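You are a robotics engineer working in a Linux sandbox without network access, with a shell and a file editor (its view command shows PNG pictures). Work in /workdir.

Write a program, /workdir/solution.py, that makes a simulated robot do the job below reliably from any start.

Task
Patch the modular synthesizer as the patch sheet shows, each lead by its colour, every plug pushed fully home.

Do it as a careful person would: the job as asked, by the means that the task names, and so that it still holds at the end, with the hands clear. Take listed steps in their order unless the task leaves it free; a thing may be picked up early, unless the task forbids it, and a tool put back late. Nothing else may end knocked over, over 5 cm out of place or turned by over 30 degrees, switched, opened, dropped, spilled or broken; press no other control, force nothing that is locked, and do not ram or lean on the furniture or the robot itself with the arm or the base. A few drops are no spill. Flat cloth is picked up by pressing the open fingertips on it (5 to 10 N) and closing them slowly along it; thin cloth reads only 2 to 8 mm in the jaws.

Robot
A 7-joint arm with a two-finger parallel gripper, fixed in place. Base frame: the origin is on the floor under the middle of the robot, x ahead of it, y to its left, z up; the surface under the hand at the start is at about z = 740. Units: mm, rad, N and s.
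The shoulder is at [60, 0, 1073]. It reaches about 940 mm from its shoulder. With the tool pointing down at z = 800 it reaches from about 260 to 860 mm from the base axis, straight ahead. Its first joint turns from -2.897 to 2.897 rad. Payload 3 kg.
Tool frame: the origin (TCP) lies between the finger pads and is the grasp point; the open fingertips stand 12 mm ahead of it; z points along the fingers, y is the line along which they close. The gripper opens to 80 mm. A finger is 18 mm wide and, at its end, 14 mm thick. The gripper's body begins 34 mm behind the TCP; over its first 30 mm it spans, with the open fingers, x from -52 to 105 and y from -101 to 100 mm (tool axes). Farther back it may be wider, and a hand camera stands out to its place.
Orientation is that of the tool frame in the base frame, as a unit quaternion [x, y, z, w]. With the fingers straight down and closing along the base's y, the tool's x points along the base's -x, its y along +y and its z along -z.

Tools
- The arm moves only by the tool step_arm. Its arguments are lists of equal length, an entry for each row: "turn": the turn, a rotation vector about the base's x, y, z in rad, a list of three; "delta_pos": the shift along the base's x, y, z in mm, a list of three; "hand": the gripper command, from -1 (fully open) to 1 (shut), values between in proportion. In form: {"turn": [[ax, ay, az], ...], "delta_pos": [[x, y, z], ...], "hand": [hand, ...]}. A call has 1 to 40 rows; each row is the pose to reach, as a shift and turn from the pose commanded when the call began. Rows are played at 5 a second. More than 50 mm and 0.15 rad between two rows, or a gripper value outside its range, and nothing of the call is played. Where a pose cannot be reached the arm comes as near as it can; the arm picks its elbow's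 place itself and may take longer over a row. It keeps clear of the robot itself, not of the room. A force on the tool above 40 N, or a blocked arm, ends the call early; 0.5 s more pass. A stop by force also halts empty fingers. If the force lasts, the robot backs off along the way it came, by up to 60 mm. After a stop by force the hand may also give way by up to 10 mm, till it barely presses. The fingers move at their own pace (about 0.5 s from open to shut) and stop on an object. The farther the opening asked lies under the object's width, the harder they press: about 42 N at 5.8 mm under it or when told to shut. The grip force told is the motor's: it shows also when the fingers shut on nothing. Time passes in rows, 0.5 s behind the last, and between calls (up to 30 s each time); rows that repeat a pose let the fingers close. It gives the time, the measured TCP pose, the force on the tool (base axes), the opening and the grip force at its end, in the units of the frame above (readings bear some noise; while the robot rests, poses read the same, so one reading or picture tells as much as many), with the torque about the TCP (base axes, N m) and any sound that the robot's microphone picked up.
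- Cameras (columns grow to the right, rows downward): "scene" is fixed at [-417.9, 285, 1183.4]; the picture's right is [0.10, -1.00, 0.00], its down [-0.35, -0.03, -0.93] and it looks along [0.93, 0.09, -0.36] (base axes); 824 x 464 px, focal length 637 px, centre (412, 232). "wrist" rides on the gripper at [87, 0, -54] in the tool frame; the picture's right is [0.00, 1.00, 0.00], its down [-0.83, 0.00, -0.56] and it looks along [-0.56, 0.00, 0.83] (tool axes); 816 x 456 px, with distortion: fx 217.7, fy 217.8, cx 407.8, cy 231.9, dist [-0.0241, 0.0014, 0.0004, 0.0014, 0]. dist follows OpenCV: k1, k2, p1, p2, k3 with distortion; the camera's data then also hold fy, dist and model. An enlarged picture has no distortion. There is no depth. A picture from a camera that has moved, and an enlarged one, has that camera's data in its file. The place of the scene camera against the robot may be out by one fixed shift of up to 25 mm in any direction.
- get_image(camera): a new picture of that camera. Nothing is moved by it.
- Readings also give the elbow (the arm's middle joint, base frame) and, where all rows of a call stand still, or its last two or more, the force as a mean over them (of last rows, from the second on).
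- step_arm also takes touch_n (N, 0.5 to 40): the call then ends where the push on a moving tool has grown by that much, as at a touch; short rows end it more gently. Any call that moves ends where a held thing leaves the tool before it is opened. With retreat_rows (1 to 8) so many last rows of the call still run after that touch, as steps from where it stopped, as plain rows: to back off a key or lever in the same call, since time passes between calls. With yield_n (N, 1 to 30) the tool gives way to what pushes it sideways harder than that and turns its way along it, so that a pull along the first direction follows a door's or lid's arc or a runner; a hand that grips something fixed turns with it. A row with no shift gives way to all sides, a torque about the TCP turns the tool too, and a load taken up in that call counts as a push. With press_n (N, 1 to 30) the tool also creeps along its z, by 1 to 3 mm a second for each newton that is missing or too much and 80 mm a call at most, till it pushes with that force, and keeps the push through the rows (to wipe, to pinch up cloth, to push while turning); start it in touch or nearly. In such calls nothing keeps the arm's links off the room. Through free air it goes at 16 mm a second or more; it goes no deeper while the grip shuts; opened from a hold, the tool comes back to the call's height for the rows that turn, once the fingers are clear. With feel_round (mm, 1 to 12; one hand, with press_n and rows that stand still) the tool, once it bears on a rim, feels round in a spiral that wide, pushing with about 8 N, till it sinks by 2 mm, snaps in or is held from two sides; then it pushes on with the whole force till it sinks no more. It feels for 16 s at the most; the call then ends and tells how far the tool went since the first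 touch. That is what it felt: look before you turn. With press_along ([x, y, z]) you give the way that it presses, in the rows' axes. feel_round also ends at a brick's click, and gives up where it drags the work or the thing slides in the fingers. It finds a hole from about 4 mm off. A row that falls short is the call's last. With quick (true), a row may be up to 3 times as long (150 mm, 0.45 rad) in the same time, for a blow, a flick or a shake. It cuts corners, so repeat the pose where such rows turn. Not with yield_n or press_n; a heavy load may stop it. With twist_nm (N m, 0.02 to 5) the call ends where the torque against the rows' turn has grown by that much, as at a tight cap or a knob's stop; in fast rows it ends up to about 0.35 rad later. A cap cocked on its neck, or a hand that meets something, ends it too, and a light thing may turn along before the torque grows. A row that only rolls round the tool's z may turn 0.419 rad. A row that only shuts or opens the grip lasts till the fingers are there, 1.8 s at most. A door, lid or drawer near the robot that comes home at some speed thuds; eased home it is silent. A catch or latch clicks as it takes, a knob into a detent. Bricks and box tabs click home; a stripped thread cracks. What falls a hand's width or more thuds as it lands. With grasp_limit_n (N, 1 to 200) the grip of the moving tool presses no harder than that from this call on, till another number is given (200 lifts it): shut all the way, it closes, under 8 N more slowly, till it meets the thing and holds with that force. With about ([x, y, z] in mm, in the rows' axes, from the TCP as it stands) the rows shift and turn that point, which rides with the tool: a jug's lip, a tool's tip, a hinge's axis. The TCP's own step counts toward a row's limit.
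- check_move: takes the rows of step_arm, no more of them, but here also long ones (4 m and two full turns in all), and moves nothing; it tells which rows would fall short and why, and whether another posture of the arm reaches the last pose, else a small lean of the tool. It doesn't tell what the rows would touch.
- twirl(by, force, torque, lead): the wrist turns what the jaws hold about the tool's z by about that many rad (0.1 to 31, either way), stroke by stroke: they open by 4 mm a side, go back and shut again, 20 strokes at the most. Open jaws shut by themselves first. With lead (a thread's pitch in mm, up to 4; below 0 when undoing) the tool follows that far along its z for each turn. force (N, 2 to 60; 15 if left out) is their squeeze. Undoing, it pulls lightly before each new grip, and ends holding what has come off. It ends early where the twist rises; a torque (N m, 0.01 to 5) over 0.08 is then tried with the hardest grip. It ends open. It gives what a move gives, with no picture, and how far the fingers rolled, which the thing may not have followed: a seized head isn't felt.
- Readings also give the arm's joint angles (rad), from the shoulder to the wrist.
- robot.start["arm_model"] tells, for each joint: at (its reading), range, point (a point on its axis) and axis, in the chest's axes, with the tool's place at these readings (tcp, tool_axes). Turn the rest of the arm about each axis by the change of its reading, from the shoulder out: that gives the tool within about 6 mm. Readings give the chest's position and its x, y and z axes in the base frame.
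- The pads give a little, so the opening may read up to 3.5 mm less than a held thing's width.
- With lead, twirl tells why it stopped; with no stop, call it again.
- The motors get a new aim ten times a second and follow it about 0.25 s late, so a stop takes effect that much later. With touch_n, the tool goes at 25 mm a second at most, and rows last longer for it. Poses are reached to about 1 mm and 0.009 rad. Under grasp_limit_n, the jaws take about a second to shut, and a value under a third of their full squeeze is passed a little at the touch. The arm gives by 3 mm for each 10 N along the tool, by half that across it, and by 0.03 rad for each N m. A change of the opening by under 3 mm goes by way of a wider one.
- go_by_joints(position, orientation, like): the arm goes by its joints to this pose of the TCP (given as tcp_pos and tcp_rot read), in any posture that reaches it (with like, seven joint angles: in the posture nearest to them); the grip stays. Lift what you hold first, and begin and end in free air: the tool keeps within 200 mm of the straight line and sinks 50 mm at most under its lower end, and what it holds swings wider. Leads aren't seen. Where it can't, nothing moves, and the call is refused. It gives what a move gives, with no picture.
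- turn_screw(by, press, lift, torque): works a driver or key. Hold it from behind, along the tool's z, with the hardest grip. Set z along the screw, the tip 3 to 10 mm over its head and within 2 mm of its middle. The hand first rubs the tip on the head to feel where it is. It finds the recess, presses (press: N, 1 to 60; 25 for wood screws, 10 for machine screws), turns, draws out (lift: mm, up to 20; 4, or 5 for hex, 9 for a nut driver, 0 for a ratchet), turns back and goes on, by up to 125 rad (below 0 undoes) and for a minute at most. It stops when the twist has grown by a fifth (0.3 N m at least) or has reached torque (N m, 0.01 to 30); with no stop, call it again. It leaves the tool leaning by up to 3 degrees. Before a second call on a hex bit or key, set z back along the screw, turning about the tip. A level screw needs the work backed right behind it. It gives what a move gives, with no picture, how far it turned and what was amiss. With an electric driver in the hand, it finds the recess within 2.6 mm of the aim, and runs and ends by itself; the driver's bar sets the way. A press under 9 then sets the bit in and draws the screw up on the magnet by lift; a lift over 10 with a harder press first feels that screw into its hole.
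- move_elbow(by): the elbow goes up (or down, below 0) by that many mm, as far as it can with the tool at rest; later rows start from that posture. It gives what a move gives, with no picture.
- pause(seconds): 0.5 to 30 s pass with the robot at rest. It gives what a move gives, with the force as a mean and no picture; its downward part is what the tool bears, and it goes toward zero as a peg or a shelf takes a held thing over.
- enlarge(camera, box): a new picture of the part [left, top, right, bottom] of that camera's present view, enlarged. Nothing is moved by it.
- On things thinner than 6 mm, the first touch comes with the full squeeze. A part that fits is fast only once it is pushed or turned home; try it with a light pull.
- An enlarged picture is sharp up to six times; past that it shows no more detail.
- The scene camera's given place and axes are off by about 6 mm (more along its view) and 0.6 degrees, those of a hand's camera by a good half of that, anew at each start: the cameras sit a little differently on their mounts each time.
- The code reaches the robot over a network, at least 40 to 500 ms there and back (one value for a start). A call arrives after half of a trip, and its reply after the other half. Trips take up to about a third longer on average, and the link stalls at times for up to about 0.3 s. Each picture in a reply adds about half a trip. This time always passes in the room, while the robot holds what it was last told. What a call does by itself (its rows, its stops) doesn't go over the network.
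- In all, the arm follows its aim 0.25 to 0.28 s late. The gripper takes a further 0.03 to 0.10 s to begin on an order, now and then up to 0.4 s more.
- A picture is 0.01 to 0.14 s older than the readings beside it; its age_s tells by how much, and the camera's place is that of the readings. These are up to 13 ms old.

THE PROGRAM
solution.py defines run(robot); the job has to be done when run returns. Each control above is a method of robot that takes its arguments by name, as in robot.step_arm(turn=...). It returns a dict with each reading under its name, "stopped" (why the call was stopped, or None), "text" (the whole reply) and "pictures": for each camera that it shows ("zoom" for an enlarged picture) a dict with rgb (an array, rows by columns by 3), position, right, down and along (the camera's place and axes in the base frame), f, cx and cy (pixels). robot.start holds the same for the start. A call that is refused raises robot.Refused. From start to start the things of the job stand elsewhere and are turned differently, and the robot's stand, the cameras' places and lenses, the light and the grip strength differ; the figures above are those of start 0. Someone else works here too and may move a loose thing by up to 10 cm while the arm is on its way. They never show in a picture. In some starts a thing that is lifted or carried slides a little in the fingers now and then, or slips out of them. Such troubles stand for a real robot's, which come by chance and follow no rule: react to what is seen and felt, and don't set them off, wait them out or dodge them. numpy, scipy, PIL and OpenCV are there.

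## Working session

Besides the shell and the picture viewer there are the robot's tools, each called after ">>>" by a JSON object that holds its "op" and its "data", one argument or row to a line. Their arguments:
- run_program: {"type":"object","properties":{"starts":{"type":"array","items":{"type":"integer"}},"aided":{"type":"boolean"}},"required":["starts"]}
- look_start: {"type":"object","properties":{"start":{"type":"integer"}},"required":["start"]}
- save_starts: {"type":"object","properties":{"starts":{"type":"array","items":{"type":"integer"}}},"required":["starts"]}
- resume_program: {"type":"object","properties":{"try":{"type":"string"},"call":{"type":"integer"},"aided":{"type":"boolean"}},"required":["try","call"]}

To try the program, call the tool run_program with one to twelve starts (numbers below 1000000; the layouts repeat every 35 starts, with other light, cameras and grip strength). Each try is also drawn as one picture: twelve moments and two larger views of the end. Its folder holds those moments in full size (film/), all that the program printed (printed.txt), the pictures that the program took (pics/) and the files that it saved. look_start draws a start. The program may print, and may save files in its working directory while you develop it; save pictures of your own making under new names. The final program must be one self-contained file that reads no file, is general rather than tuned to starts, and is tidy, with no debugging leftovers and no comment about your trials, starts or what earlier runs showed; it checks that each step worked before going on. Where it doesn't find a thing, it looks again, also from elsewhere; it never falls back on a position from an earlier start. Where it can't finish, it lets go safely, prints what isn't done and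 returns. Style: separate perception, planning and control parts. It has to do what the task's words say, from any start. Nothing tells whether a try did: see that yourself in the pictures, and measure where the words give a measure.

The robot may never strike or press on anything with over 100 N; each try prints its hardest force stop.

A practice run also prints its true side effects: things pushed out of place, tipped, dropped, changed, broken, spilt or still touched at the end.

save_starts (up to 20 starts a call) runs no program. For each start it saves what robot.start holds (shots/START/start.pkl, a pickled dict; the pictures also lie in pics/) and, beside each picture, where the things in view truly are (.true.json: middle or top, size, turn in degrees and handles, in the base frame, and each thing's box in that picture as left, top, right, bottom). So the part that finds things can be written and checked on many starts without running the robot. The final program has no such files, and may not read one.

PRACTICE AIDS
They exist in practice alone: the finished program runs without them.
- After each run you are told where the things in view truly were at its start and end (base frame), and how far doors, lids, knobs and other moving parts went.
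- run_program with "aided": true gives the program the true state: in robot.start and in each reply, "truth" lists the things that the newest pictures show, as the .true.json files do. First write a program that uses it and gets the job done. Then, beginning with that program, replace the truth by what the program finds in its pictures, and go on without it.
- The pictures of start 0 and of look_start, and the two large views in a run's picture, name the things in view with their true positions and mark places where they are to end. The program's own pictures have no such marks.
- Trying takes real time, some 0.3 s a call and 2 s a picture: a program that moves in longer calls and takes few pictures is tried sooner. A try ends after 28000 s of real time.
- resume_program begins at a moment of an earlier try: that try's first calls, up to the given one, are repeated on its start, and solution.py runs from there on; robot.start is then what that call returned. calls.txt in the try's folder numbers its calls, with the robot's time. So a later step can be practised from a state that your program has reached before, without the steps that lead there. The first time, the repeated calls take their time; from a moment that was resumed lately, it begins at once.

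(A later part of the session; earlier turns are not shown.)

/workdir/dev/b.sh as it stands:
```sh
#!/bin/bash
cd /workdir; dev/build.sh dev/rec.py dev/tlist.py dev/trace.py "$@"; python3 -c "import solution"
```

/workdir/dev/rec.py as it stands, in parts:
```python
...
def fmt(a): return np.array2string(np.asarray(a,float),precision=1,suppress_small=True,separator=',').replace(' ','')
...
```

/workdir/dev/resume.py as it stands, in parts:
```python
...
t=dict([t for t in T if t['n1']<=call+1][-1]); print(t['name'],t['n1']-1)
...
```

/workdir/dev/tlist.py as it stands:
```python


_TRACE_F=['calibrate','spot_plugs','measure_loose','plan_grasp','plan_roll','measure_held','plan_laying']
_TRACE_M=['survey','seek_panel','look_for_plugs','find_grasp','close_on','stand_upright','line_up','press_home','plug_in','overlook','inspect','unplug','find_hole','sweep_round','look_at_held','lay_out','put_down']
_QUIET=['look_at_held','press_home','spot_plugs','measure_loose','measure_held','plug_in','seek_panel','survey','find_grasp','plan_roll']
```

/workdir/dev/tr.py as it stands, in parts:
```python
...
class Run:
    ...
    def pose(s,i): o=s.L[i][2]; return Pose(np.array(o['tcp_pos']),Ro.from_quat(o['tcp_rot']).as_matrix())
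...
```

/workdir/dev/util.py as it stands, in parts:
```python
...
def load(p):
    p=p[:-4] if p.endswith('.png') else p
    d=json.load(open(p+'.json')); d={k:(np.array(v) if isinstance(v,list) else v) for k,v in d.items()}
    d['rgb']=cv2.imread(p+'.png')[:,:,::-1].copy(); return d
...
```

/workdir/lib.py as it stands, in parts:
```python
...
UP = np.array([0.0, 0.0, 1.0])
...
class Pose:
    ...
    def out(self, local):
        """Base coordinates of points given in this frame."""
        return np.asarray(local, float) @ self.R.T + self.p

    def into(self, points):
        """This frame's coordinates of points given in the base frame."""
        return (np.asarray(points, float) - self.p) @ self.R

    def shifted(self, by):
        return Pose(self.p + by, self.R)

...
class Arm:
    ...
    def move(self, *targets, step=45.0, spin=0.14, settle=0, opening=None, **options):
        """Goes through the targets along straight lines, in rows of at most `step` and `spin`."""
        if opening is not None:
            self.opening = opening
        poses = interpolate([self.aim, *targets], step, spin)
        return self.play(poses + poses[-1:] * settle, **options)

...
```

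View /workdir/v/x.png

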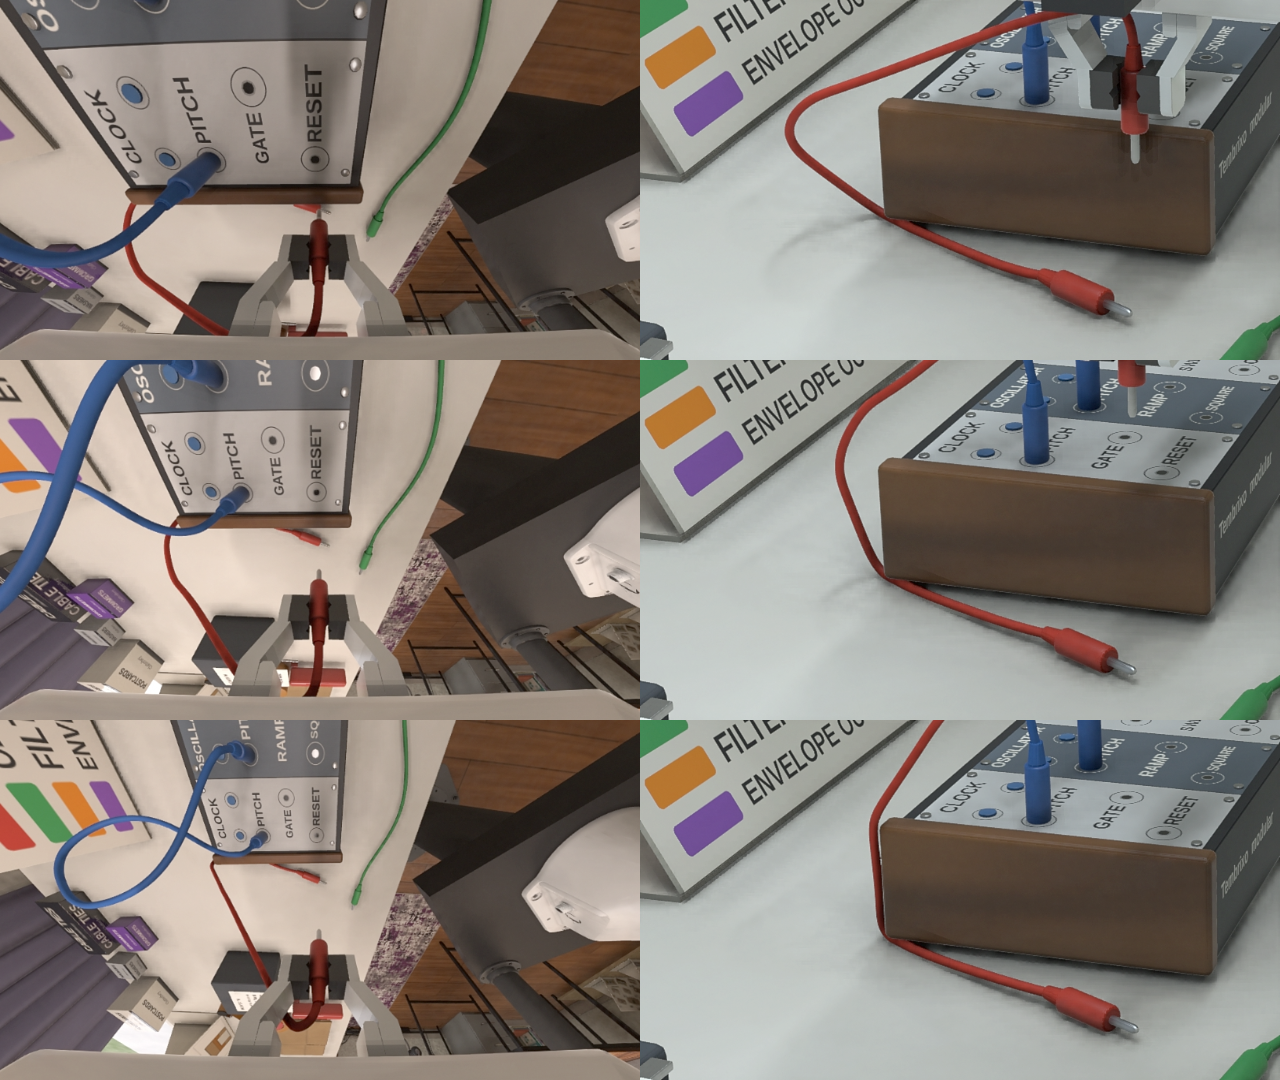

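```bash
cd /workdir/dev; cat > x1.py <<'E'
def go(J):
    P=J.room.panel; R=J.arm.robot; A=J.arm
    def show(tag):
        o=R.get_image(camera='wrist')
        print(tag,'t',A.reading['time'],fmt(P.into(A.pose.p)),'F',fmt(A.force@P.R),A.reading.get('heard'),[(t['name'][:3],fmt(P.into(t['centre'])),t.get('yaw')) for t in o['truth'] if 'red patch plug' in t['name'] or 'synth' in t['name']])
    here=A.aim
    print(A.move(here.shifted(UP*120),step=35.,touch_n=3.5)); show('up')
    print(A.move(A.aim.shifted(-UP*30),step=35.)); show('back')
    print(A.move(Pose(P.out([-280,40,70]),here.R),step=35.,touch_n=3.5)); show('out')
    for u in range(-320,-441,-15):
        s=A.move(Pose(P.out([u,40,70]),here.R),step=35.,touch_n=8.); show(u)
        if s: break
E
cd ..; python3 dev/resume.py 016_start30 100 dev/x1.py
```

```text
stand_upright 100
```

>>> {"op": "resume_program", "data": {
  "try": "016_start30",
  "call": 100,
  "aided": true
}}

```text
start 30: the program ran to its end; ended at 196 s after 25 calls; force stops 0; side effects: red patch a is still touched; red patch lead is still touched; picture: runs/020_start30/film.png
truly, at the start (base frame, mm): blue patch lead middle [400.0, 594.0, 742.0]; blue patch plug middle [316.0, 528.0, 745.0], turned -40.0 degrees; blue patch plug middle [350.0, 498.0, 745.0], turned -40.0 degrees; red patch lead middle [410.0, 408.0, 742.0]; red patch plug middle [298.0, 388.0, 745.0], turned -68.0 degrees; red patch plug middle [315.0, 345.0, 745.0], turned -68.0 degrees; green patch lead middle [369.0, 158.0, 742.0]; green patch plug middle [246.0, 308.0, 745.0], turned -143.0 degrees; green patch plug middle [493.0, 9.0, 745.0], turned -144.0 degrees; orange patch plug middle [611.0, 1.0, 745.0], turned -30.0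 degrees; orange patch plug middle [650.0, -23.0, 745.0], turned -30.0 degrees; purple patch lead middle [752.0, -51.0, 742.0]; purple patch plug middle [649.0, -97.0, 745.0], turned -54.0 degrees; purple patch plug middle [676.0, -134.0, 745.0], turned -54.0 degrees; address label middle [214.0, 564.0, 815.0], turned -45.0 degrees; label feeder middle [232.0, 583.0, 777.0], turned -45.0 degrees
truly, at the end (base frame, mm): blue patch lead middle [449.0, 353.0, 863.0]; blue patch plug middle [454.0, 282.0, 803.0], turned 22.0 degrees; blue patch plug middle [404.0, 326.0, 803.0], turned 13.0 degrees; red patch lead middle [287.0, 495.0, 795.0]; red patch plug middle [206.0, 537.0, 848.0], turned 58.0 degrees; red patch plug middle [308.0, 352.0, 746.0], turned -16.0 degrees; green patch lead middle [369.0, 158.0, 742.0]; green patch plug middle [246.0, 308.0, 745.0], turned -143.0 degrees; green patch plug middle [493.0, 9.0, 745.0], turned -144.0 degrees; orange patch plug middle [611.0, 1.0, 745.0], turned -30.0 degrees; orange patch plug middle [650.0, -23.0, 745.0], turned -30.0 degrees; purple patch lead middle [752.0, -51.0, 742.0]; purple patch plug middle [649.0, -97.0, 745.0], turned -54.0 degrees; purple patch plug middle [676.0, -134.0, 745.0], turned -54.0 degrees; address label middle [214.0, 564.0, 815.0], turned -45.0 degrees; label feeder middle [232.0, 583.0, 777.0], turned -45.0 degrees
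                                                                                                                                                                                                                                                                                                                                                                                                                                                                                                                                                                                                                                                                                                                                                                                                                                                                                                                                                                                                                                                                                                                                                                                                                                                                                                                                                                                                                                                                                                                                                                                                                                                                                                                                                                                                                                                                                                                                                                                                                                                                                                                                                                                                                                                                                                                                                                                                                                                                                                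                                                                                  
RESULT 2 t 195.4
```

```bash
cd /workdir; grep -v '^ *$' runs/020_start30/printed.txt | cut -c1-200
```

```text
stopped in row 4: the force on the tool changed by as much as was asked; the commanded pose now lies on the row's line, as far along as the tool got
up t 175.4 [-192.1,-45.,138.1] F [-0.1,0.1,-2.3] None [('red', '[-189.5,-45.1,126.]', 58.0), ('red', '[-222.2,-36.6,-45.]', -68.0), ('mod', '[-0.3,0.4,-23.]', -41.0)]
None
back t 176.3 [-192.,-44.6,106.8] F [-0.4,0.6,-1.] None [('red', '[-189.5,-45.1,95.]', 58.0), ('red', '[-222.9,-35.9,-45.]', -66.0), ('mod', '[-0.3,0.4,-23.]', -41.0)]
None
out t 182.2 [-280.1,40.3,68.3] F [-0.8,-0.2,0.7] None [('red', '[-277.6,39.8,56.]', 58.0), ('red', '[-226.4,-34.9,-45.]', -67.0)]
-320 t 184.5 [-319.4,38.2,69.2] F [0.4,0.6,0.1] None [('red', '[-317.4,38.1,57.]', 58.0), ('red', '[-225.,-35.,-45.]', -67.0)]
-335 t 185.9 [-334.3,38.2,68.6] F [0.8,0.3,-0.4] None [('red', '[-332.3,38.3,57.]', 58.0), ('red', '[-225.,-35.,-45.]', -67.0)]
-350 t 187.2 [-348.,38.2,67.9] F [3.1,-0.5,-2.4] None [('red', '[-345.8,38.5,56.]', 58.0), ('red', '[-224.3,-35.8,-45.]', -67.0)]
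-365 t 188.7 [-365.,38.5,68.8] F [-0.4,0.3,0.4] None [('red', '[-362.8,38.1,57.]', 58.0), ('red', '[-234.9,-34.4,-45.]', -32.0)]
-380 t 190.0 [-380.,39.2,69.7] F [0.,-0.5,-0.2] None [('red', '[-378.3,39.1,58.]', 58.0), ('red', '[-235.5,-33.7,-45.]', -29.0)]
-395 t 191.4 [-395.,38.9,69.6] F [-0.7,-0.3,0.2] None [('red', '[-392.5,38.6,58.]', 58.0), ('red', '[-236.9,-33.6,-45.]', -23.0)]
-410 t 192.7 [-410.1,39.,69.1] F [-0.,-0.7,-0.3] None [('red', '[-407.4,38.8,57.]', 58.0), ('red', '[-238.3,-33.5,-45.]', -20.0)]
-425 t 194.0 [-424.4,38.8,69.1] F [-0.1,-0.2,-0.6] None [('red', '[-422.2,39.,57.]', 58.0), ('red', '[-237.6,-32.8,-45.]', -19.0)]
-440 t 195.4 [-439.9,38.9,68.9] F [0.3,0.4,-0.1] None [('red', '[-437.9,38.6,57.]', 58.0), ('red', '[-239.,-32.7,-45.]', -16.0)]
real time 45 s, calls 25
RESULT 2 t 195.4
```

```bash
cd /workdir; cat src/e_room.py | head -30; cat dev/sub.py; cd dev; python3 - <<'E'
from tr import *
s=[]
for name in ('015_start1','015_start2','016_start30','016_start33','016_start28','016_start1','013_start0','013_start8'):
    T=pickle.load(open(f'/workdir/runs/{name}/trace.pkl','rb'))
    for a,b in zip(T,T[1:]+[T[-1]]):
        if a['name']=='look_at_held' and b['name']!='line_up' and a['res']!='EXC' and a['held'][2][2]>.7: s.append(round(a['held'][3],2))
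print(sorted(s)[:40],len(s))
E
```

```text
# ======================================================================================
# Perception: what else stands around
# ======================================================================================


def surface_points(reference, others):
    """Points of the surfaces in a picture, matched in pictures from a few centimetres beside it."""
    lens = np.array([[reference.focal[0], 0, reference.centre[0]], [0, reference.focal[1], reference.centre[1]], [0, 0, 1]])
    size = tuple(int(n) for n in reference.size)

    def detail(view):
        shades = np.log(grey(cv2.undistort(view.rgb, lens, view.dist)) + 20)
        return cv2.GaussianBlur(shades, (0, 0), 0.8) - cv2.GaussianBlur(shades, (0, 0), 3.0)

    def mean(image):
        return cv2.blur(image, (9, 9))

    own = detail(reference)
    energy = mean(own * own) + 1e-5
    nearness = np.linspace(0.0, 1 / 170, 80)
    scores = np.ones((len(nearness),) + own.shape, np.float32) * 2
    for other in others:
        theirs = detail(other)
        R, shift = other.pose.R.T @ reference.pose.R, other.pose.into(reference.pose.p)
        for layer, near in zip(scores, nearness):
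            warp = lens @ (R + near * np.outer(shift, UP)) @ np.linalg.inv(lens)
            moved = cv2.warpPerspective(theirs, warp, size, flags=cv2.INTER_LINEAR | cv2.WARP_INVERSE_MAP)
            np.minimum(layer, mean(own * moved) / np.sqrt(energy * (mean(moved * moved) + 1e-5)), out=layer)
def sub(path,a,b):
    s=open(path).read(); assert s.count(a)==1,(path,a[:60],s.count(a)); open(path,'w').write(s.replace(a,b))
def between(path,a,b,new):
    """replaces from the start of a up to (not including) b"""
    s=open(path).read(); assert s.count(a)==1,(path,a[:60],s.count(a)); i=s.index(a); j=s.index(b,i) if b else len(s)
    open(path,'w').write(s[:i]+new+s[j:])
[0.28, 0.32, 0.33, 0.44, 0.49, 0.5, 0.5, 0.52, 0.53, 0.55, 0.57, 0.62, 0.62, 0.62, 0.64, 0.65, 0.65, 0.66, 0.66, 0.67, 0.68, 0.69, 0.7, 0.7, 0.7, 0.71, 0.72, 0.73, 0.74, 0.74, 0.74, 0.75, 0.75, 0.76, 0.76, 0.77, 0.77, 0.77, 0.78, 0.78] 90
```

```bash
cd /workdir; ls; wc -l src/*.py; cat dev/build.sh dev/b.sh
```

```text
dev
lib.py
pics
runs
shots
solution.py
src
start0
v
  158 src/a_geom.py
   92 src/b_view.py
  131 src/c_panel.py
   47 src/c_sheet.py
  291 src/d_plug.py
   55 src/e_room.py
  145 src/k_room.py
  174 src/l_grasp.py
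   96 src/p_arm.py
   28 src/p_eye.py
  581 src/q_job.py
 1798 total
#!/bin/bash
# usage: build.sh [extra files...]
cd /workdir; cat src/*.py > lib.py; cat lib.py "$@" > solution.py
#!/bin/bash
cd /workdir; dev/build.sh dev/rec.py dev/tlist.py dev/trace.py "$@"; python3 -c "import solution"
```

```bash
cd /workdir; cat src/q_job.py
```

```text
# ======================================================================================
# Control: looking around
# ======================================================================================


class Scout:
    """Takes the hand about the table, and keeps what its camera has found there."""

    def __init__(self, robot):
        self.arm = Arm(robot)
        self.camera = Camera(self.arm)
        self.room = self.gains = None
        self.patch = {}                     # colour: its two jacks
        self.sightings = {}                 # colour: where its loose plugs were last seen, and their axes
        self.overview = []                  # the newest wide pictures of the table

    def travel(self, target, opening=None, anchor=None):
        """Goes to a pose by way of free air."""
        self.arm.raise_elbow()
        points = hand_points(max(self.arm.gap, opening or 0.0))
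        self.arm.go(*route(self.room, self.arm.aim, target, points, anchor), step=35.0, settle=1, opening=opening)

    def in_front(self, x, y=-70.0, z=200.0):
        """The pose at this place of the panel's frame from which the camera looks towards the back."""
        return Pose(self.room.panel.out([x, y, z]), axes(-UP, -self.room.panel.R[:, 1]))

    # ---- the survey ------------------------------------------------------------------

    def survey(self):
        """Finds the synthesizer, calibrates the hand camera on it, reads the sheet and maps the obstacles."""
        panel = self.seek_panel()
        for height in (0.0, 35.0, 70.0):
            top, sides, close_ups = self.look_around(panel, height)
            panel, mount, miss = calibrate(close_ups, panel)
            if miss < 0.2:
                break
        else:
            raise Setback("the synthesizer's jacks cannot be made out")
        self.camera.mount = mount
        for view in [top, *close_ups, *itertools.chain(*sides)]:
            view.set_mount(mount)
        self.gains = white_gains(close_ups[0], panel)
        self.room = Room(panel, self.study_sheet(panel))
        self.room.add_surfaces(np.vstack([surface_points(first, others) for first, *others in sides]))
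        self.overview = [top] + [views[0] for views in sides]
        for colour in self.patch:
            self.note_sightings(colour)

    def seek_panel(self):
        """The panel's rough pose, from the first pictures or, failing that, from further ones."""
        start = self.arm.aim
        around = np.r_[start.p[:2], TABLE_GUESS + PANEL_HEIGHT]
        pictures = self.arm.robot.start["pictures"]
        views = itertools.chain((View(pictures[name]) for name in ("wrist", "scene")), self.sweep(start))
        for view in views:
            score, panel = find_panel(view, around, 600.0)
            if score > 0.7:
                self.arm.go(Pose(panel.out([0, -70, 210]), axes(-UP, -panel.R[:, 1])), settle=1, opening=80.0)
                score, panel = find_panel(self.camera.picture(), np.r_[panel.p[:2], around[2]], 150.0)
                if score > 0.7:
                    return flat_pose(*panel.p[:2], around[2], yaw_of(panel))
        raise Setback("no synthesizer is to be seen")

    def sweep(self, start):
        for swing in (0.0, 0.6, -0.6):
            R = turn(UP * swing)
            self.arm.go(Pose(R @ start.p + UP * 80, R @ start.R), settle=1)
            yield self.camera.picture()

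    def look_around(self, panel, height):
        """Pictures of the panel and of the table to both its sides: (from the top, sides, close-ups)."""
        across, back = panel.R[:, 0], panel.R[:, 1]
        self.arm.go(Pose(panel.out([0, -70, 180 + height]), axes(-UP, -back)), settle=1)
        top, sides, close_ups = self.camera.picture(), [], [self.camera.close_up(panel.out(JACKS), 20)]
        for side in (1, -1):
            R = axes(-UP + 0.22 * side * across, -side * across)
            sides.append([])
            for y, z in ((-10, 170), (-55, 170), (-10, 215)):
                self.arm.go(Pose(panel.out([side * (120 - height / 2), y, z + height]), R), settle=1)
                if not sides[-1]:
                    close_ups.append(self.camera.close_up(panel.out(JACKS[side * JACKS[:, 0] > 40]), 30))
                sides[-1].append(self.camera.picture())
        return top, sides, close_ups

    def study_sheet(self, panel):
        """Reads the patch, from as many places as it takes, and gives the sheet's pose."""
        back = panel.R[:, 1]
        corners = panel.out([[x, y, z] for x in (-270, 270) for y, z in ((110, -PANEL_HEIGHT), (280, 190))])
        for x, y, z in ((0, -70, 270), (-70, -90, 300), (70, -90, 300), (0, -130, 330)):
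            self.arm.move(Pose(panel.out([x, y, z]), axes(-UP + 0.65 * back, -back)), settle=1)
            view = self.camera.close_up(corners)
            foot = find_sheet(view, self.gains, panel)
            self.patch = read_sheet(view, self.gains, foot) or {}
            if self.patch:
                return foot
        raise Setback("the patch sheet cannot be read")

    # ---- keeping track of the synthesizer --------------------------------------------

    def follow_panel(self, view, reach=5.0):
        """Brings the panel's pose up to date from a picture; tells whether that showed it where it was."""
        panel = track_panel(view, self.room.panel, reach)
        self.room.panel = panel or self.room.panel
        return panel is not None

    def look_at_jacks(self, place, count):
        """A close picture of the jacks nearest to a place of the panel's frame."""
        near = JACKS[np.argsort(np.linalg.norm(JACKS - place, axis=1))[:count]]
        return self.camera.close_up(self.room.panel.out(near[:, None] + lattice((-14, 14), (-14, 14), (0,))))

    def overlook(self, anchor=None):
        """Goes up over the synthesizer, and finds it anew if it was moved."""
        room = self.room
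        self.travel(self.in_front(np.clip(room.panel.into(self.arm.aim.p)[0], -90, 90)), anchor=anchor)
        if self.follow_panel(self.look_at_jacks(np.zeros(3), len(JACKS))):
            return
        score, rough = find_panel(self.camera.picture(), room.panel.p, 160.0)
        if score > 0.45:
            room.panel = flat_pose(*rough.p[:2], room.panel.p[2], yaw_of(rough))
        view = self.look_at_jacks(np.zeros(3), len(JACKS))
        if not (self.follow_panel(view, 12.0) and self.follow_panel(view)):
            raise Setback("the synthesizer is not where it was")

    # ---- finding leads ---------------------------------------------------------------

    def shade(self, view, *colours):
        """A view's map of these leads' colours, without the marks on the sheet."""
        shade = np.max([colour_map(view.rgb, self.gains, colour) for colour in colours], axis=0)
        for low, high in (((-200, 10), (-140, 140)), ((-195, 150), (195, 260))):
            points = sheet_face(self.room.sheet).out(lattice(*np.linspace(low, high, 6).T, (0,)))
            pixels = view.project(points)[view.pose.into(points)[:, 2] > 30]
            if len(pixels) > 2:
                cv2.fillConvexPoly(shade, cv2.convexHull(pixels.astype(np.int32)), 0.0)
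        return shade

    def jacks_done(self, colour):
        return [jack for jack in self.patch[colour] if jack in self.room.plugged]

    def anchor(self, colour):
        """Where a lead's cable leaves the plug that is in already, or None."""
        return next((self.room.panel.out(JACKS[jack] + UP * (PLUG_LENGTH - PIN_LENGTH)) for jack in self.jacks_done(colour)), None)

    def loose_seeds(self, colour, views, shades, around, reach, heights):
        """Points where a loose plug of this lead may have its middle."""
        seeds, anchor = colour_seeds(views, shades, self.room.table, around, reach, heights), self.anchor(colour)
        if anchor is not None:
            seeds = seeds[np.linalg.norm(seeds - anchor, axis=1) < LEAD_LENGTH - PLUG_LENGTH]
        return seeds[self.room.distance(seeds) > 0] if len(seeds) else seeds

    def note_sightings(self, colour):
        """Keeps the places where the wide pictures hint at loose plugs of a colour."""
        shades = [self.shade(view, colour) for view in self.overview]
        seeds = self.loose_seeds(colour, self.overview, shades, self.room.panel.p, 540.0, (5.5, 20.0, 57.5))
        self.sightings[colour] = []
        while len(seeds) and len(self.sightings[colour]) < 3:
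            near = np.linalg.norm(seeds - seeds[0], axis=1) < 75
            self.sightings[colour].append((seeds[near].mean(0), None))
            seeds = seeds[~near]

    def take_overview(self):
        places = sorted((-150, 0, 150), key=lambda x: x * np.sign(-self.room.panel.into(self.arm.aim.p)[0] or 1))
        self.overview = []
        for x in places:
            self.travel(self.in_front(x), LOOKING_OPENING)
            self.overview.append(self.camera.picture())

    def places_to_look(self, colour, jack, thorough):
        """Where a lead's loose plugs were seen, then where fresh pictures hint at them, then all round the case."""
        mouth = self.room.panel.out(JACKS[jack])
        yield from sorted(self.sightings[colour][:2], key=lambda place: np.linalg.norm(place[0] - mouth))
        self.take_overview()
        self.note_sightings(colour)
        yield from list(self.sightings[colour])
        if thorough:
            ring = np.array([[-240, 100], [-240, -60], [-90, -120], [90, -120], [240, -60], [240, 100], [-90, 70], [90, 70]])
            for x, y in sorted(ring, key=lambda place: np.linalg.norm(place - JACKS[jack, :2])):
                yield self.room.panel.out([x, y, BARREL_RADIUS - PANEL_HEIGHT]), None

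    def look_for_plugs(self, colour, target, axis):
        """The loose plugs of a lead near a place, measured in two close pictures, and those pictures."""
        room, views = self.room, []
        for pose in viewpoints(room, target, self.arm.aim, room.outward(target) if axis is None else axis):
            self.travel(pose, LOOKING_OPENING)
            views.append(self.camera.close_up(target + lattice((-105, 105), (-105, 105), (0,)) @ pose.R.T))
        shades = [self.shade(view, colour) for view in views]
        heights = (5.5, 10.0, 15.0, 21.0, 28.0, 35.0, 43.0, 50.0, 57.5, 64.0)
        seeds = self.loose_seeds(colour, views, shades, target, 190.0, heights)[:1200]
        plugs = [measure_loose(views, shades, plug, room.floor(plug.middle)) for plug in spot_plugs(views, shades, seeds, room.floor)]
        plugs = [plug for plug in plugs if plug.support > 0.42 and room.distance(plug.at(np.linspace(16, 40, 7))).min() > 0]
        return sorted(plugs, key=lambda plug: -plug.support), views

    def clutter(self, plug, views):
        """What lies about a loose plug in its pictures."""
        shades, floor = [without(view, self.shade(view, *COLOURS), plug) for view in views], self.room.floor(plug.middle)
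        seeds = colour_seeds(views, shades, floor, plug.middle, 65.0, (5.5, 10.0))[:400]
        others = [measure_loose(views, shades, other, floor) for other in spot_plugs(views, shades, seeds, self.room.floor)]
        return Clutter(lead_points(views, shades, floor, plug.middle, 55.0, (2.0, 6.0, 11.0, 17.0), 1.5),
                       [other for other in others if other.support > 0.3])

    # ---- checking the patch ----------------------------------------------------------

    def inspect(self):
        """The plugged jacks that are not in order, with how far the barrel stands off the panel; None where the jack is empty."""
        room, gaps, empty = self.room, {jack: [] for jack in self.room.plugged}, set()
        places = ((-90, -110, 0.0), (90, -110, 0.0), (0, -110, 0.0), (-190, -70, -0.8), (190, -70, 0.8), (-90, -40, -1.3), (90, -40, 1.3))
        for x, y, swing in places:
            if all(seen and min(seen) <= HOME_GAP for seen in gaps.values()):
                break
            pose = self.in_front(x, y, 165.0)
            self.travel(Pose(pose.p, turn(UP * swing) @ pose.R), LOOKING_OPENING)
            view = self.look_at_jacks(np.array([x, 0.0, 0.0]), len(JACKS))
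            self.follow_panel(view)
            empty.update(jack_pixels(view, room.panel, 2.0)[0].tolist())
            shades = {colour: colour_map(view.rgb, self.gains, colour) for colour in self.patch}
            for jack, seen in gaps.items():
                gap = seated_gap(view, shades[room.plugged[jack]], room.panel.out(JACKS[jack]))
                seen.extend([] if gap is None else [gap])
        return {jack: min(seen, default=None) for jack, seen in gaps.items() if (min(seen) > HOME_GAP if seen else jack in empty)}


# ======================================================================================
# Control: the job
# ======================================================================================


class Patcher(Scout):
    """Handles the leads."""

    def __init__(self, robot):
        super().__init__(robot)
        self.held = None                    # the plug between the jaws, in the tool frame
        self.failed = []                    # poses of grasps that did not work

    # ---- picking up ------------------------------------------------------------------

    def find_grasp(self, colour, jack, thorough):
        """The best grasp of a loose plug of a lead, that plug and its pictures; None if there is none."""
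        loose, seen, options = 2 - len(self.jacks_done(colour)), [], []

        def known(point, within):
            return any(np.linalg.norm(plug.middle - point) < within for plug in seen)

        for target, axis in self.places_to_look(colour, jack, thorough):
            if known(target, 50.0):
                continue
            plugs, views = self.look_for_plugs(colour, target, axis)
            for plug in [plug for plug in plugs if not known(plug.middle, 8.0)][:loose]:
                seen.append(plug)
                grasp = plan_grasp(self.room, plug, self.clutter(plug, views), self.failed)
                options.extend([(grasp, plug, views)] if grasp else [])
            if len(seen) >= loose or any(grasp.cost < EASY_GRASP for grasp, _, _ in options):
                break
        self.sightings[colour] = [(plug.middle, plug.axis) for plug in seen]
        return min(options, key=lambda option: option[0].cost, default=None)

    def pick_up(self, colour, grasp, plug, views):
        """Checks a loose plug once more from just above it, and picks it up."""
        clutter, failed = self.clutter(plug, views), list(self.failed)
        for _ in range(2):
            self.failed = failed + [grasp.pose]
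            self.travel(grasp.pose.shifted(UP * 30), grasp.opening)
            view = self.camera.close_up(plug.at(np.array([-10.0, 60.0])), 25)
            shades = [self.shade(each, colour) for each in views + [view]]
            plug = measure_loose(views + [view], shades, plug, self.room.floor(plug.middle))
            if plug_likeness(view, shades[-1], plug.middle[None], plug.axis[None])[0] < 0.4:
                raise Setback(f"the {colour} plug is not as it was seen")
< truncated lines 269-279 >
...p.pose.shifted(UP * 18), step=15.0, opening=grasp.opening)
        near, lowest = grasp.pose.shifted(UP * 6), grasp.pose.shifted(-UP * 3 * grasp.grounded)
        touched = arm.play(interpolate([arm.aim, near], 3.0, 0.1) + interpolate([near, lowest, lowest], 1.5, 0.1), touch_n=2.5)
        held = Plug(grasp.held.tip - (arm.pose.p[2] - grasp.pose.p[2]) * grasp.pose.R[2], grasp.held.axis)
        if touched and held.at(pinch_of(grasp.held))[2] > DEEPEST_PINCH + 1.0:
            arm.shift(UP * 30, step=15.0)
            raise Setback("something is under the hand")
        arm.set_grip(0.0, grasp_limit_n=LIGHT_GRIP)
        self.held = held
        if self.holds_plug():
            arm.shift(UP * 25, step=10.0, grasp_limit_n=HARD_GRIP)
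        if not self.holds_plug():
            self.let_go()
            raise Setback("the jaws did not get hold of the plug")

    def holds_plug(self):
        return self.held is not None and 8.0 < self.arm.gap < 12.0

    def look_at_held(self, colour, among_leads=False):
        """Measures the plug between the jaws. Among leads, a picture that shows much less of it than the last is passed over."""
        if not self.holds_plug():
            raise Setback(f"the {colour} plug has slipped from the jaws")
        around = self.held.at(np.array([-6.0, 58.0]))[:, None] + lattice((-9, 9), (-12, 12), (0,))
        view = self.camera.close_up(self.arm.pose.out(around))
        held = measure_held(view, colour_map(view.rgb, self.gains, colour), self.camera.tool_of(view), self.held)
        if held and (not among_leads or held.support > 0.8 * self.held.support):
            self.held = held
        elif not among_leads:
            raise Setback(f"no {colour} plug shows between the jaws")

    # ---- standing a plug upright -----------------------------------------------------

    def upright(self):
        return abs(dip_of(self.held) - np.pi / 2) < 0.3

    def stand_upright(self, colour, jack, tried):
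        """Rolls the held plug about its tip against the case till it points along the fingers."""
        arm, room, anchor = self.arm, self.room, self.anchor(colour)
        contact, inward = plan_roll(room, self.held, arm.aim, jack, anchor, tried)
        tried.append(contact)

        def above():
            return Pose(room.panel.out(contact - 35 * inward + UP * 120), axes(-UP, room.panel.R @ inward))

        self.travel(above(), anchor=anchor)
        if not self.follow_panel(self.look_at_jacks(contact, 4)):
            self.overlook(anchor)
            self.travel(above(), anchor=anchor)
        self.look_at_held(colour)
        if self.upright():
            return
        way = room.panel.R @ inward
        path = roll_path(self.held, room.panel.out(contact), way)
        arm.go(path[0].shifted(UP * 40 - 10 * way), step=25.0)
        arm.set_grip(0.0, grasp_limit_n=LIGHT_GRIP)
        lead_in = interpolate([arm.aim, path[0].shifted(UP * 5 - 8 * way), path[0]], 5.0, 0.1)
        stopped = arm.play(lead_in + path[1:] + path[-1:], touch_n=12.0)
        if stopped:
            arm.shift(UP * 25 - 10 * way, grasp_limit_n=HARD_GRIP)
            raise Setback("the plug did not roll")
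        self.held = Plug(room.panel.out(contact - 1.5 * inward - 2 * UP), way * np.cos(ROLL_END) - UP * np.sin(ROLL_END)).within(path[-1])
        arm.shift(-8 * way, grasp_limit_n=HARD_GRIP, settle=1)

    # ---- plugging in -----------------------------------------------------------------

    def depth_in(self):
        """How far the held plug's tip is under the panel's face."""
        return self.room.panel.p[2] - self.arm.pose.out(self.held.tip)[2]

    def line_up(self, colour, jack):
        """Looks at the held plug and its jack, and gives the pose that has the tip at the jack's mouth."""
        view = self.look_at_jacks(JACKS[jack], 4)
        if not self.follow_panel(view):
            was = self.room.panel.into(self.arm.aim.p), self.room.panel.R.T @ self.arm.aim.R
            self.overlook(self.anchor(colour))
            self.travel(Pose(self.room.panel.out(was[0]), self.room.panel.R @ was[1]), anchor=self.anchor(colour))
            view = self.look_at_jacks(JACKS[jack], 4)
            self.follow_panel(view)
        self.look_at_held(colour, among_leads=True)
        if not self.upright():
            raise Setback("the plug is not upright in the jaws")
        tool = self.camera.tool_of(view)
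        mouth = self.room.panel.out(JACKS[jack]) + self.arm.pose.p - tool.p
        return Pose.placing(self.held.tip, mouth, plumb(self.held, level(tool.R[:, 0])))

    def plug_in(self, colour, jack, tried):
        """Brings the upright plug over its jack, finds the hole, pushes the plug home and lets go."""
        arm, anchor = self.arm, self.anchor(colour)
        home = plan_insertion(self.room, self.held, jack, arm.aim, tried)
        tried.append(home)
        self.travel(Pose(np.r_[home.p[:2], self.room.panel.p[2] + CRUISE], home.R), anchor=anchor)
        self.look_at_held(colour)
        if not self.upright():
            raise Setback("the plug is not upright in the jaws")
        above = self.room.panel.out(JACKS[jack] + UP * 14)
        arm.go(Pose.placing(self.held.tip, above, plumb(self.held, level(home.R[:, 0]))), step=25.0, settle=1)
        for attempt in range(3):
            mouth = self.line_up(colour, jack)
            if attempt:
                self.sweep_round(mouth, 7.0 + 4 * attempt)
            if self.find_hole(mouth) and self.press_home():
                self.room.plugged[jack] = colour
                return self.let_go()
            arm.shift(UP * (self.depth_in() + 14), step=5.0, settle=1)
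        raise Setback("the plug does not go into its jack")

    def sweep_round(self, mouth, radius):
        """Leads the held plug's tip round a jack, just over the panel, to push off any cable that lies across it."""
        arm = self.arm
        ring = [radius * heading(angle) for angle in yaw_of(mouth) + np.linspace(0, 2.5 * np.pi, 16)]
        arm.go(mouth.shifted(ring[0] + UP * 6), step=10.0)
        arm.move(mouth.shifted(ring[0] - UP * 3), step=1.5, touch_n=2.5)
        low = UP * (arm.pose.p[2] + 1.5 - mouth.p[2])
        arm.move(*(mouth.shifted(offset + low) for offset in ring[:1] + ring), step=10.0, touch_n=6.0)

    def find_hole(self, mouth):
        """Tries the held plug at and about a jack's supposed mouth; tells whether its pin went in."""
        arm, misses = self.arm, []
        frame = Pose(mouth.out(self.held.tip), axes(UP, mouth.R[:, 0]))
        arm.snapped = False
        for _ in range(5):
            aim = mouth.shifted(frame.R @ plan_peck(misses))
            arm.go(Pose(np.r_[arm.aim.p[:2], max(arm.aim.p[2], aim.p[2] + 4)], arm.aim.R), aim.shifted(UP * 4), step=10.0, settle=2)
            drift = (arm.pose.out(self.held.tip) - aim.out(self.held.tip)) * [1, 1, 0]
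            aim = aim.shifted(-0.6 * drift * (1.0 < np.linalg.norm(drift) < 4.0))
            arm.move(aim.shifted(UP * 2), aim.shifted(-UP * 13), step=3.0, touch_n=12.0)
            if self.depth_in() > 4.5:
                return True
            misses.append(frame.into(arm.pose.out(self.held.tip)))
        return False

    def press_home(self):
        """Pushes the held plug on and tells whether it snapped home. Where it sticks, a lighter grip lets it straighten."""
        arm = self.arm
        for force in (20.0, 28.0):
            arm.move(arm.aim.shifted(-UP * (PIN_LENGTH + 13 - self.depth_in())), step=2.0, touch_n=force - np.clip(arm.force[2], 0, 10))
            if arm.snapped:
                arm.go(Pose(arm.pose.p - UP * 2.5, arm.aim.R))
                return True
            if force == 20.0:
                arm.set_grip(0.0, grasp_limit_n=LIGHT_GRIP)
                arm.set_grip(0.0, grasp_limit_n=HARD_GRIP)
        return False

    def release(self):
        self.arm.set_grip(RELEASE_OPENING)
        self.held = None

    def let_go(self):
        """Opens the fingers and draws them up and off the cable."""
        self.release()
        ahead, here = level(self.arm.aim.R[:, 0]), self.arm.aim
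        self.arm.go(here.shifted(UP * 25 + ahead * 4), here.shifted(UP * 70 + ahead * 30), step=15.0)

    def unplug(self, jack, gap=0.0):
        """Takes hold of the plug that stands in a jack, its barrel so far off the panel, and pulls it out."""
        arm, room, held, tried = self.arm, self.room, Plug(UP * UPRIGHT_TIP, UP), []
        for _ in range(3):
            tried.append(plan_insertion(room, held, jack, arm.aim, tried, 22.0))
            ahead = tried[-1].R[:, 0]
            self.travel(tried[-1].shifted(UP * (gap + 55) + ahead * 22), RELEASE_OPENING)
            view = self.look_at_jacks(JACKS[jack], 4)
            self.follow_panel(view)
            place = room.panel.out(JACKS[jack] + UP * (gap + UPRIGHT_TIP - PIN_LENGTH)) + arm.pose.p - self.camera.tool_of(view).p
            pose = Pose(place, tried[-1].R)
            if not arm.move(pose.shifted(UP * 4 + ahead * 22), pose, step=5.0, touch_n=6.0, settle=1):
                arm.set_grip(0.0, grasp_limit_n=HARD_GRIP)
                self.held = held
                if self.holds_plug() and not arm.move(pose.shifted(UP * 25), step=4.0, touch_n=25.0) and self.holds_plug():
                    del room.plugged[jack]
                    return
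            self.let_go()
        raise Setback("a plug cannot be pulled from its jack")

    # ---- laying a lead out afresh ----------------------------------------------------

    def free_place(self, colour, jack):
        """A place for a plug of this lead, clear of the other leads."""
        shades = [self.shade(view, *(COLOURS.keys() - {colour})) for view in self.overview]
        clutter = lead_points(self.overview, shades, self.room.table, self.room.panel.p, 380.0, (3.0,), 3.0)
        return plan_laying(self.room, jack, clutter, self.failed)

    def lay_out(self, colour, jack):
        """Pulls a lead's plug out of its jack, lifts the whole lead and lays its other plug where it is easy to get at."""
        arm, room = self.arm, self.room
        self.take_overview()
        place = self.free_place(colour, jack)
        self.unplug(jack)
        R = axes(-UP, -place.axis)
        arm.go(arm.aim.shifted(UP * 100), Pose(arm.aim.p + UP * 130, R), step=30.0)
        hanging = place.tip + UP * HANGING_LENGTH
        arm.go(Pose(np.r_[arm.aim.p[:2], hanging[2] + 90], R), step=5.0, touch_n=8.0)
        arm.go(Pose(hanging + UP * 60, R), step=20.0, settle=5)
        mouth = room.panel.out(JACKS[jack])
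        arm.go(Pose(hanging, R), Pose(hanging - 50 * place.axis - UP * 50, R), Pose(mouth + UP * CRUISE, R), step=12.0)
        self.sightings[colour] = [(place.middle, place.axis)]

    def put_down(self, colour):
        """Lays the held plug on a free part of the table."""
        arm = self.arm
        place = self.free_place(colour, (self.jacks_done(colour) or self.patch[colour])[0])
        R = axes(-UP, place.axis) @ turn([0, 0.6 * self.upright(), 0])
        pose = Pose.placing(self.held.middle, place.middle, R)
        self.travel(pose.shifted(UP * 50), anchor=self.anchor(colour))
        arm.move(pose, step=5.0, touch_n=3.0)
        self.let_go()
        self.sightings[colour] = [(place.middle, place.axis)]

    # ---- the whole job ---------------------------------------------------------------

    def connect(self, colour, setbacks):
        """Puts a plug of a lead into its jack, the jack nearer to an end of the case first."""
        done = self.jacks_done(colour)
        jack = max((jack for jack in self.patch[colour] if jack not in done), key=lambda jack: abs(JACKS[jack, 0]))
        found = self.find_grasp(colour, jack, thorough=not done)
        if done and (found is None or found[0].cost > EASY_GRASP + 1 + setbacks):
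            jack = done[0]
            self.lay_out(colour, jack)
        elif found:
            self.pick_up(colour, *found)
        else:
            raise Setback(f"no {colour} plug is to be got at")
        self.install(colour, jack)

    def install(self, colour, jack):
        """Gets the held plug into a jack."""
        rolls, insertions = [], []
        for last in (False, False, False, True):
            try:
                if not self.upright():
                    self.stand_upright(colour, jack, rolls)
                return self.plug_in(colour, jack, insertions)
            except Setback:
                if last or not self.holds_plug():
                    raise

    def recover(self, colour):
        """Empties the hand and looks for the synthesizer again."""
        if self.held and self.arm.gap > 2.0:
            with contextlib.suppress(Setback):
                self.put_down(colour)
        with contextlib.suppress(Setback):
            self.release()
            self.arm.raise_elbow()
            if self.arm.elbow_aside() > 120.0:
                self.arm.go_home()
            self.overlook()

    @contextlib.contextmanager
    def recovering(self, colour):
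        """Turns a setback with a lead into a fresh start with an empty hand."""
        try:
            yield
        except Setback as setback:
            print(f"{colour} lead: {setback}")
            self.recover(colour)

    def patch_lead(self, colour):
        for attempt in range(8):
            if len(self.jacks_done(colour)) < 2:
                with self.recovering(colour):
                    self.connect(colour, attempt)

    def mend(self, faults):
        """Sets anew the plugs that stand proud, and strikes off those that have come out."""
        for jack, gap in faults.items():
            colour = self.room.plugged[jack]
            if gap is None:
                del self.room.plugged[jack]
                continue
            with self.recovering(colour):
                self.unplug(jack, gap)
                self.install(colour, jack)

    def work(self):
        """Does the job, and gives the colours of the leads that are not in order."""
        self.survey()
        faults = {}
        for _ in range(4):
            self.mend(faults)
            for colour in self.patch:
                self.patch_lead(colour)
            faults = self.inspect()
            undone = [colour for colour, jacks in self.patch.items() if len(self.jacks_done(colour)) < 2 or faults.keys() & jacks]
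            if not undone:
                break
        return undone

    def withdraw(self):
        """Takes the open hand up and clear of the work."""
        with contextlib.suppress(Setback):
            if self.room:
                self.travel(self.in_front(0.0, -110.0, 270.0), RELEASE_OPENING)


def run(robot):
    patcher = Patcher(robot)
    try:
        undone = patcher.work()
        print(f"Not done: these leads are not fully plugged in: {', '.join(undone)}." if undone else "The patch is done.")
    except Setback as setback:
        print(f"Not done: {setback}.")
    patcher.withdraw()
```

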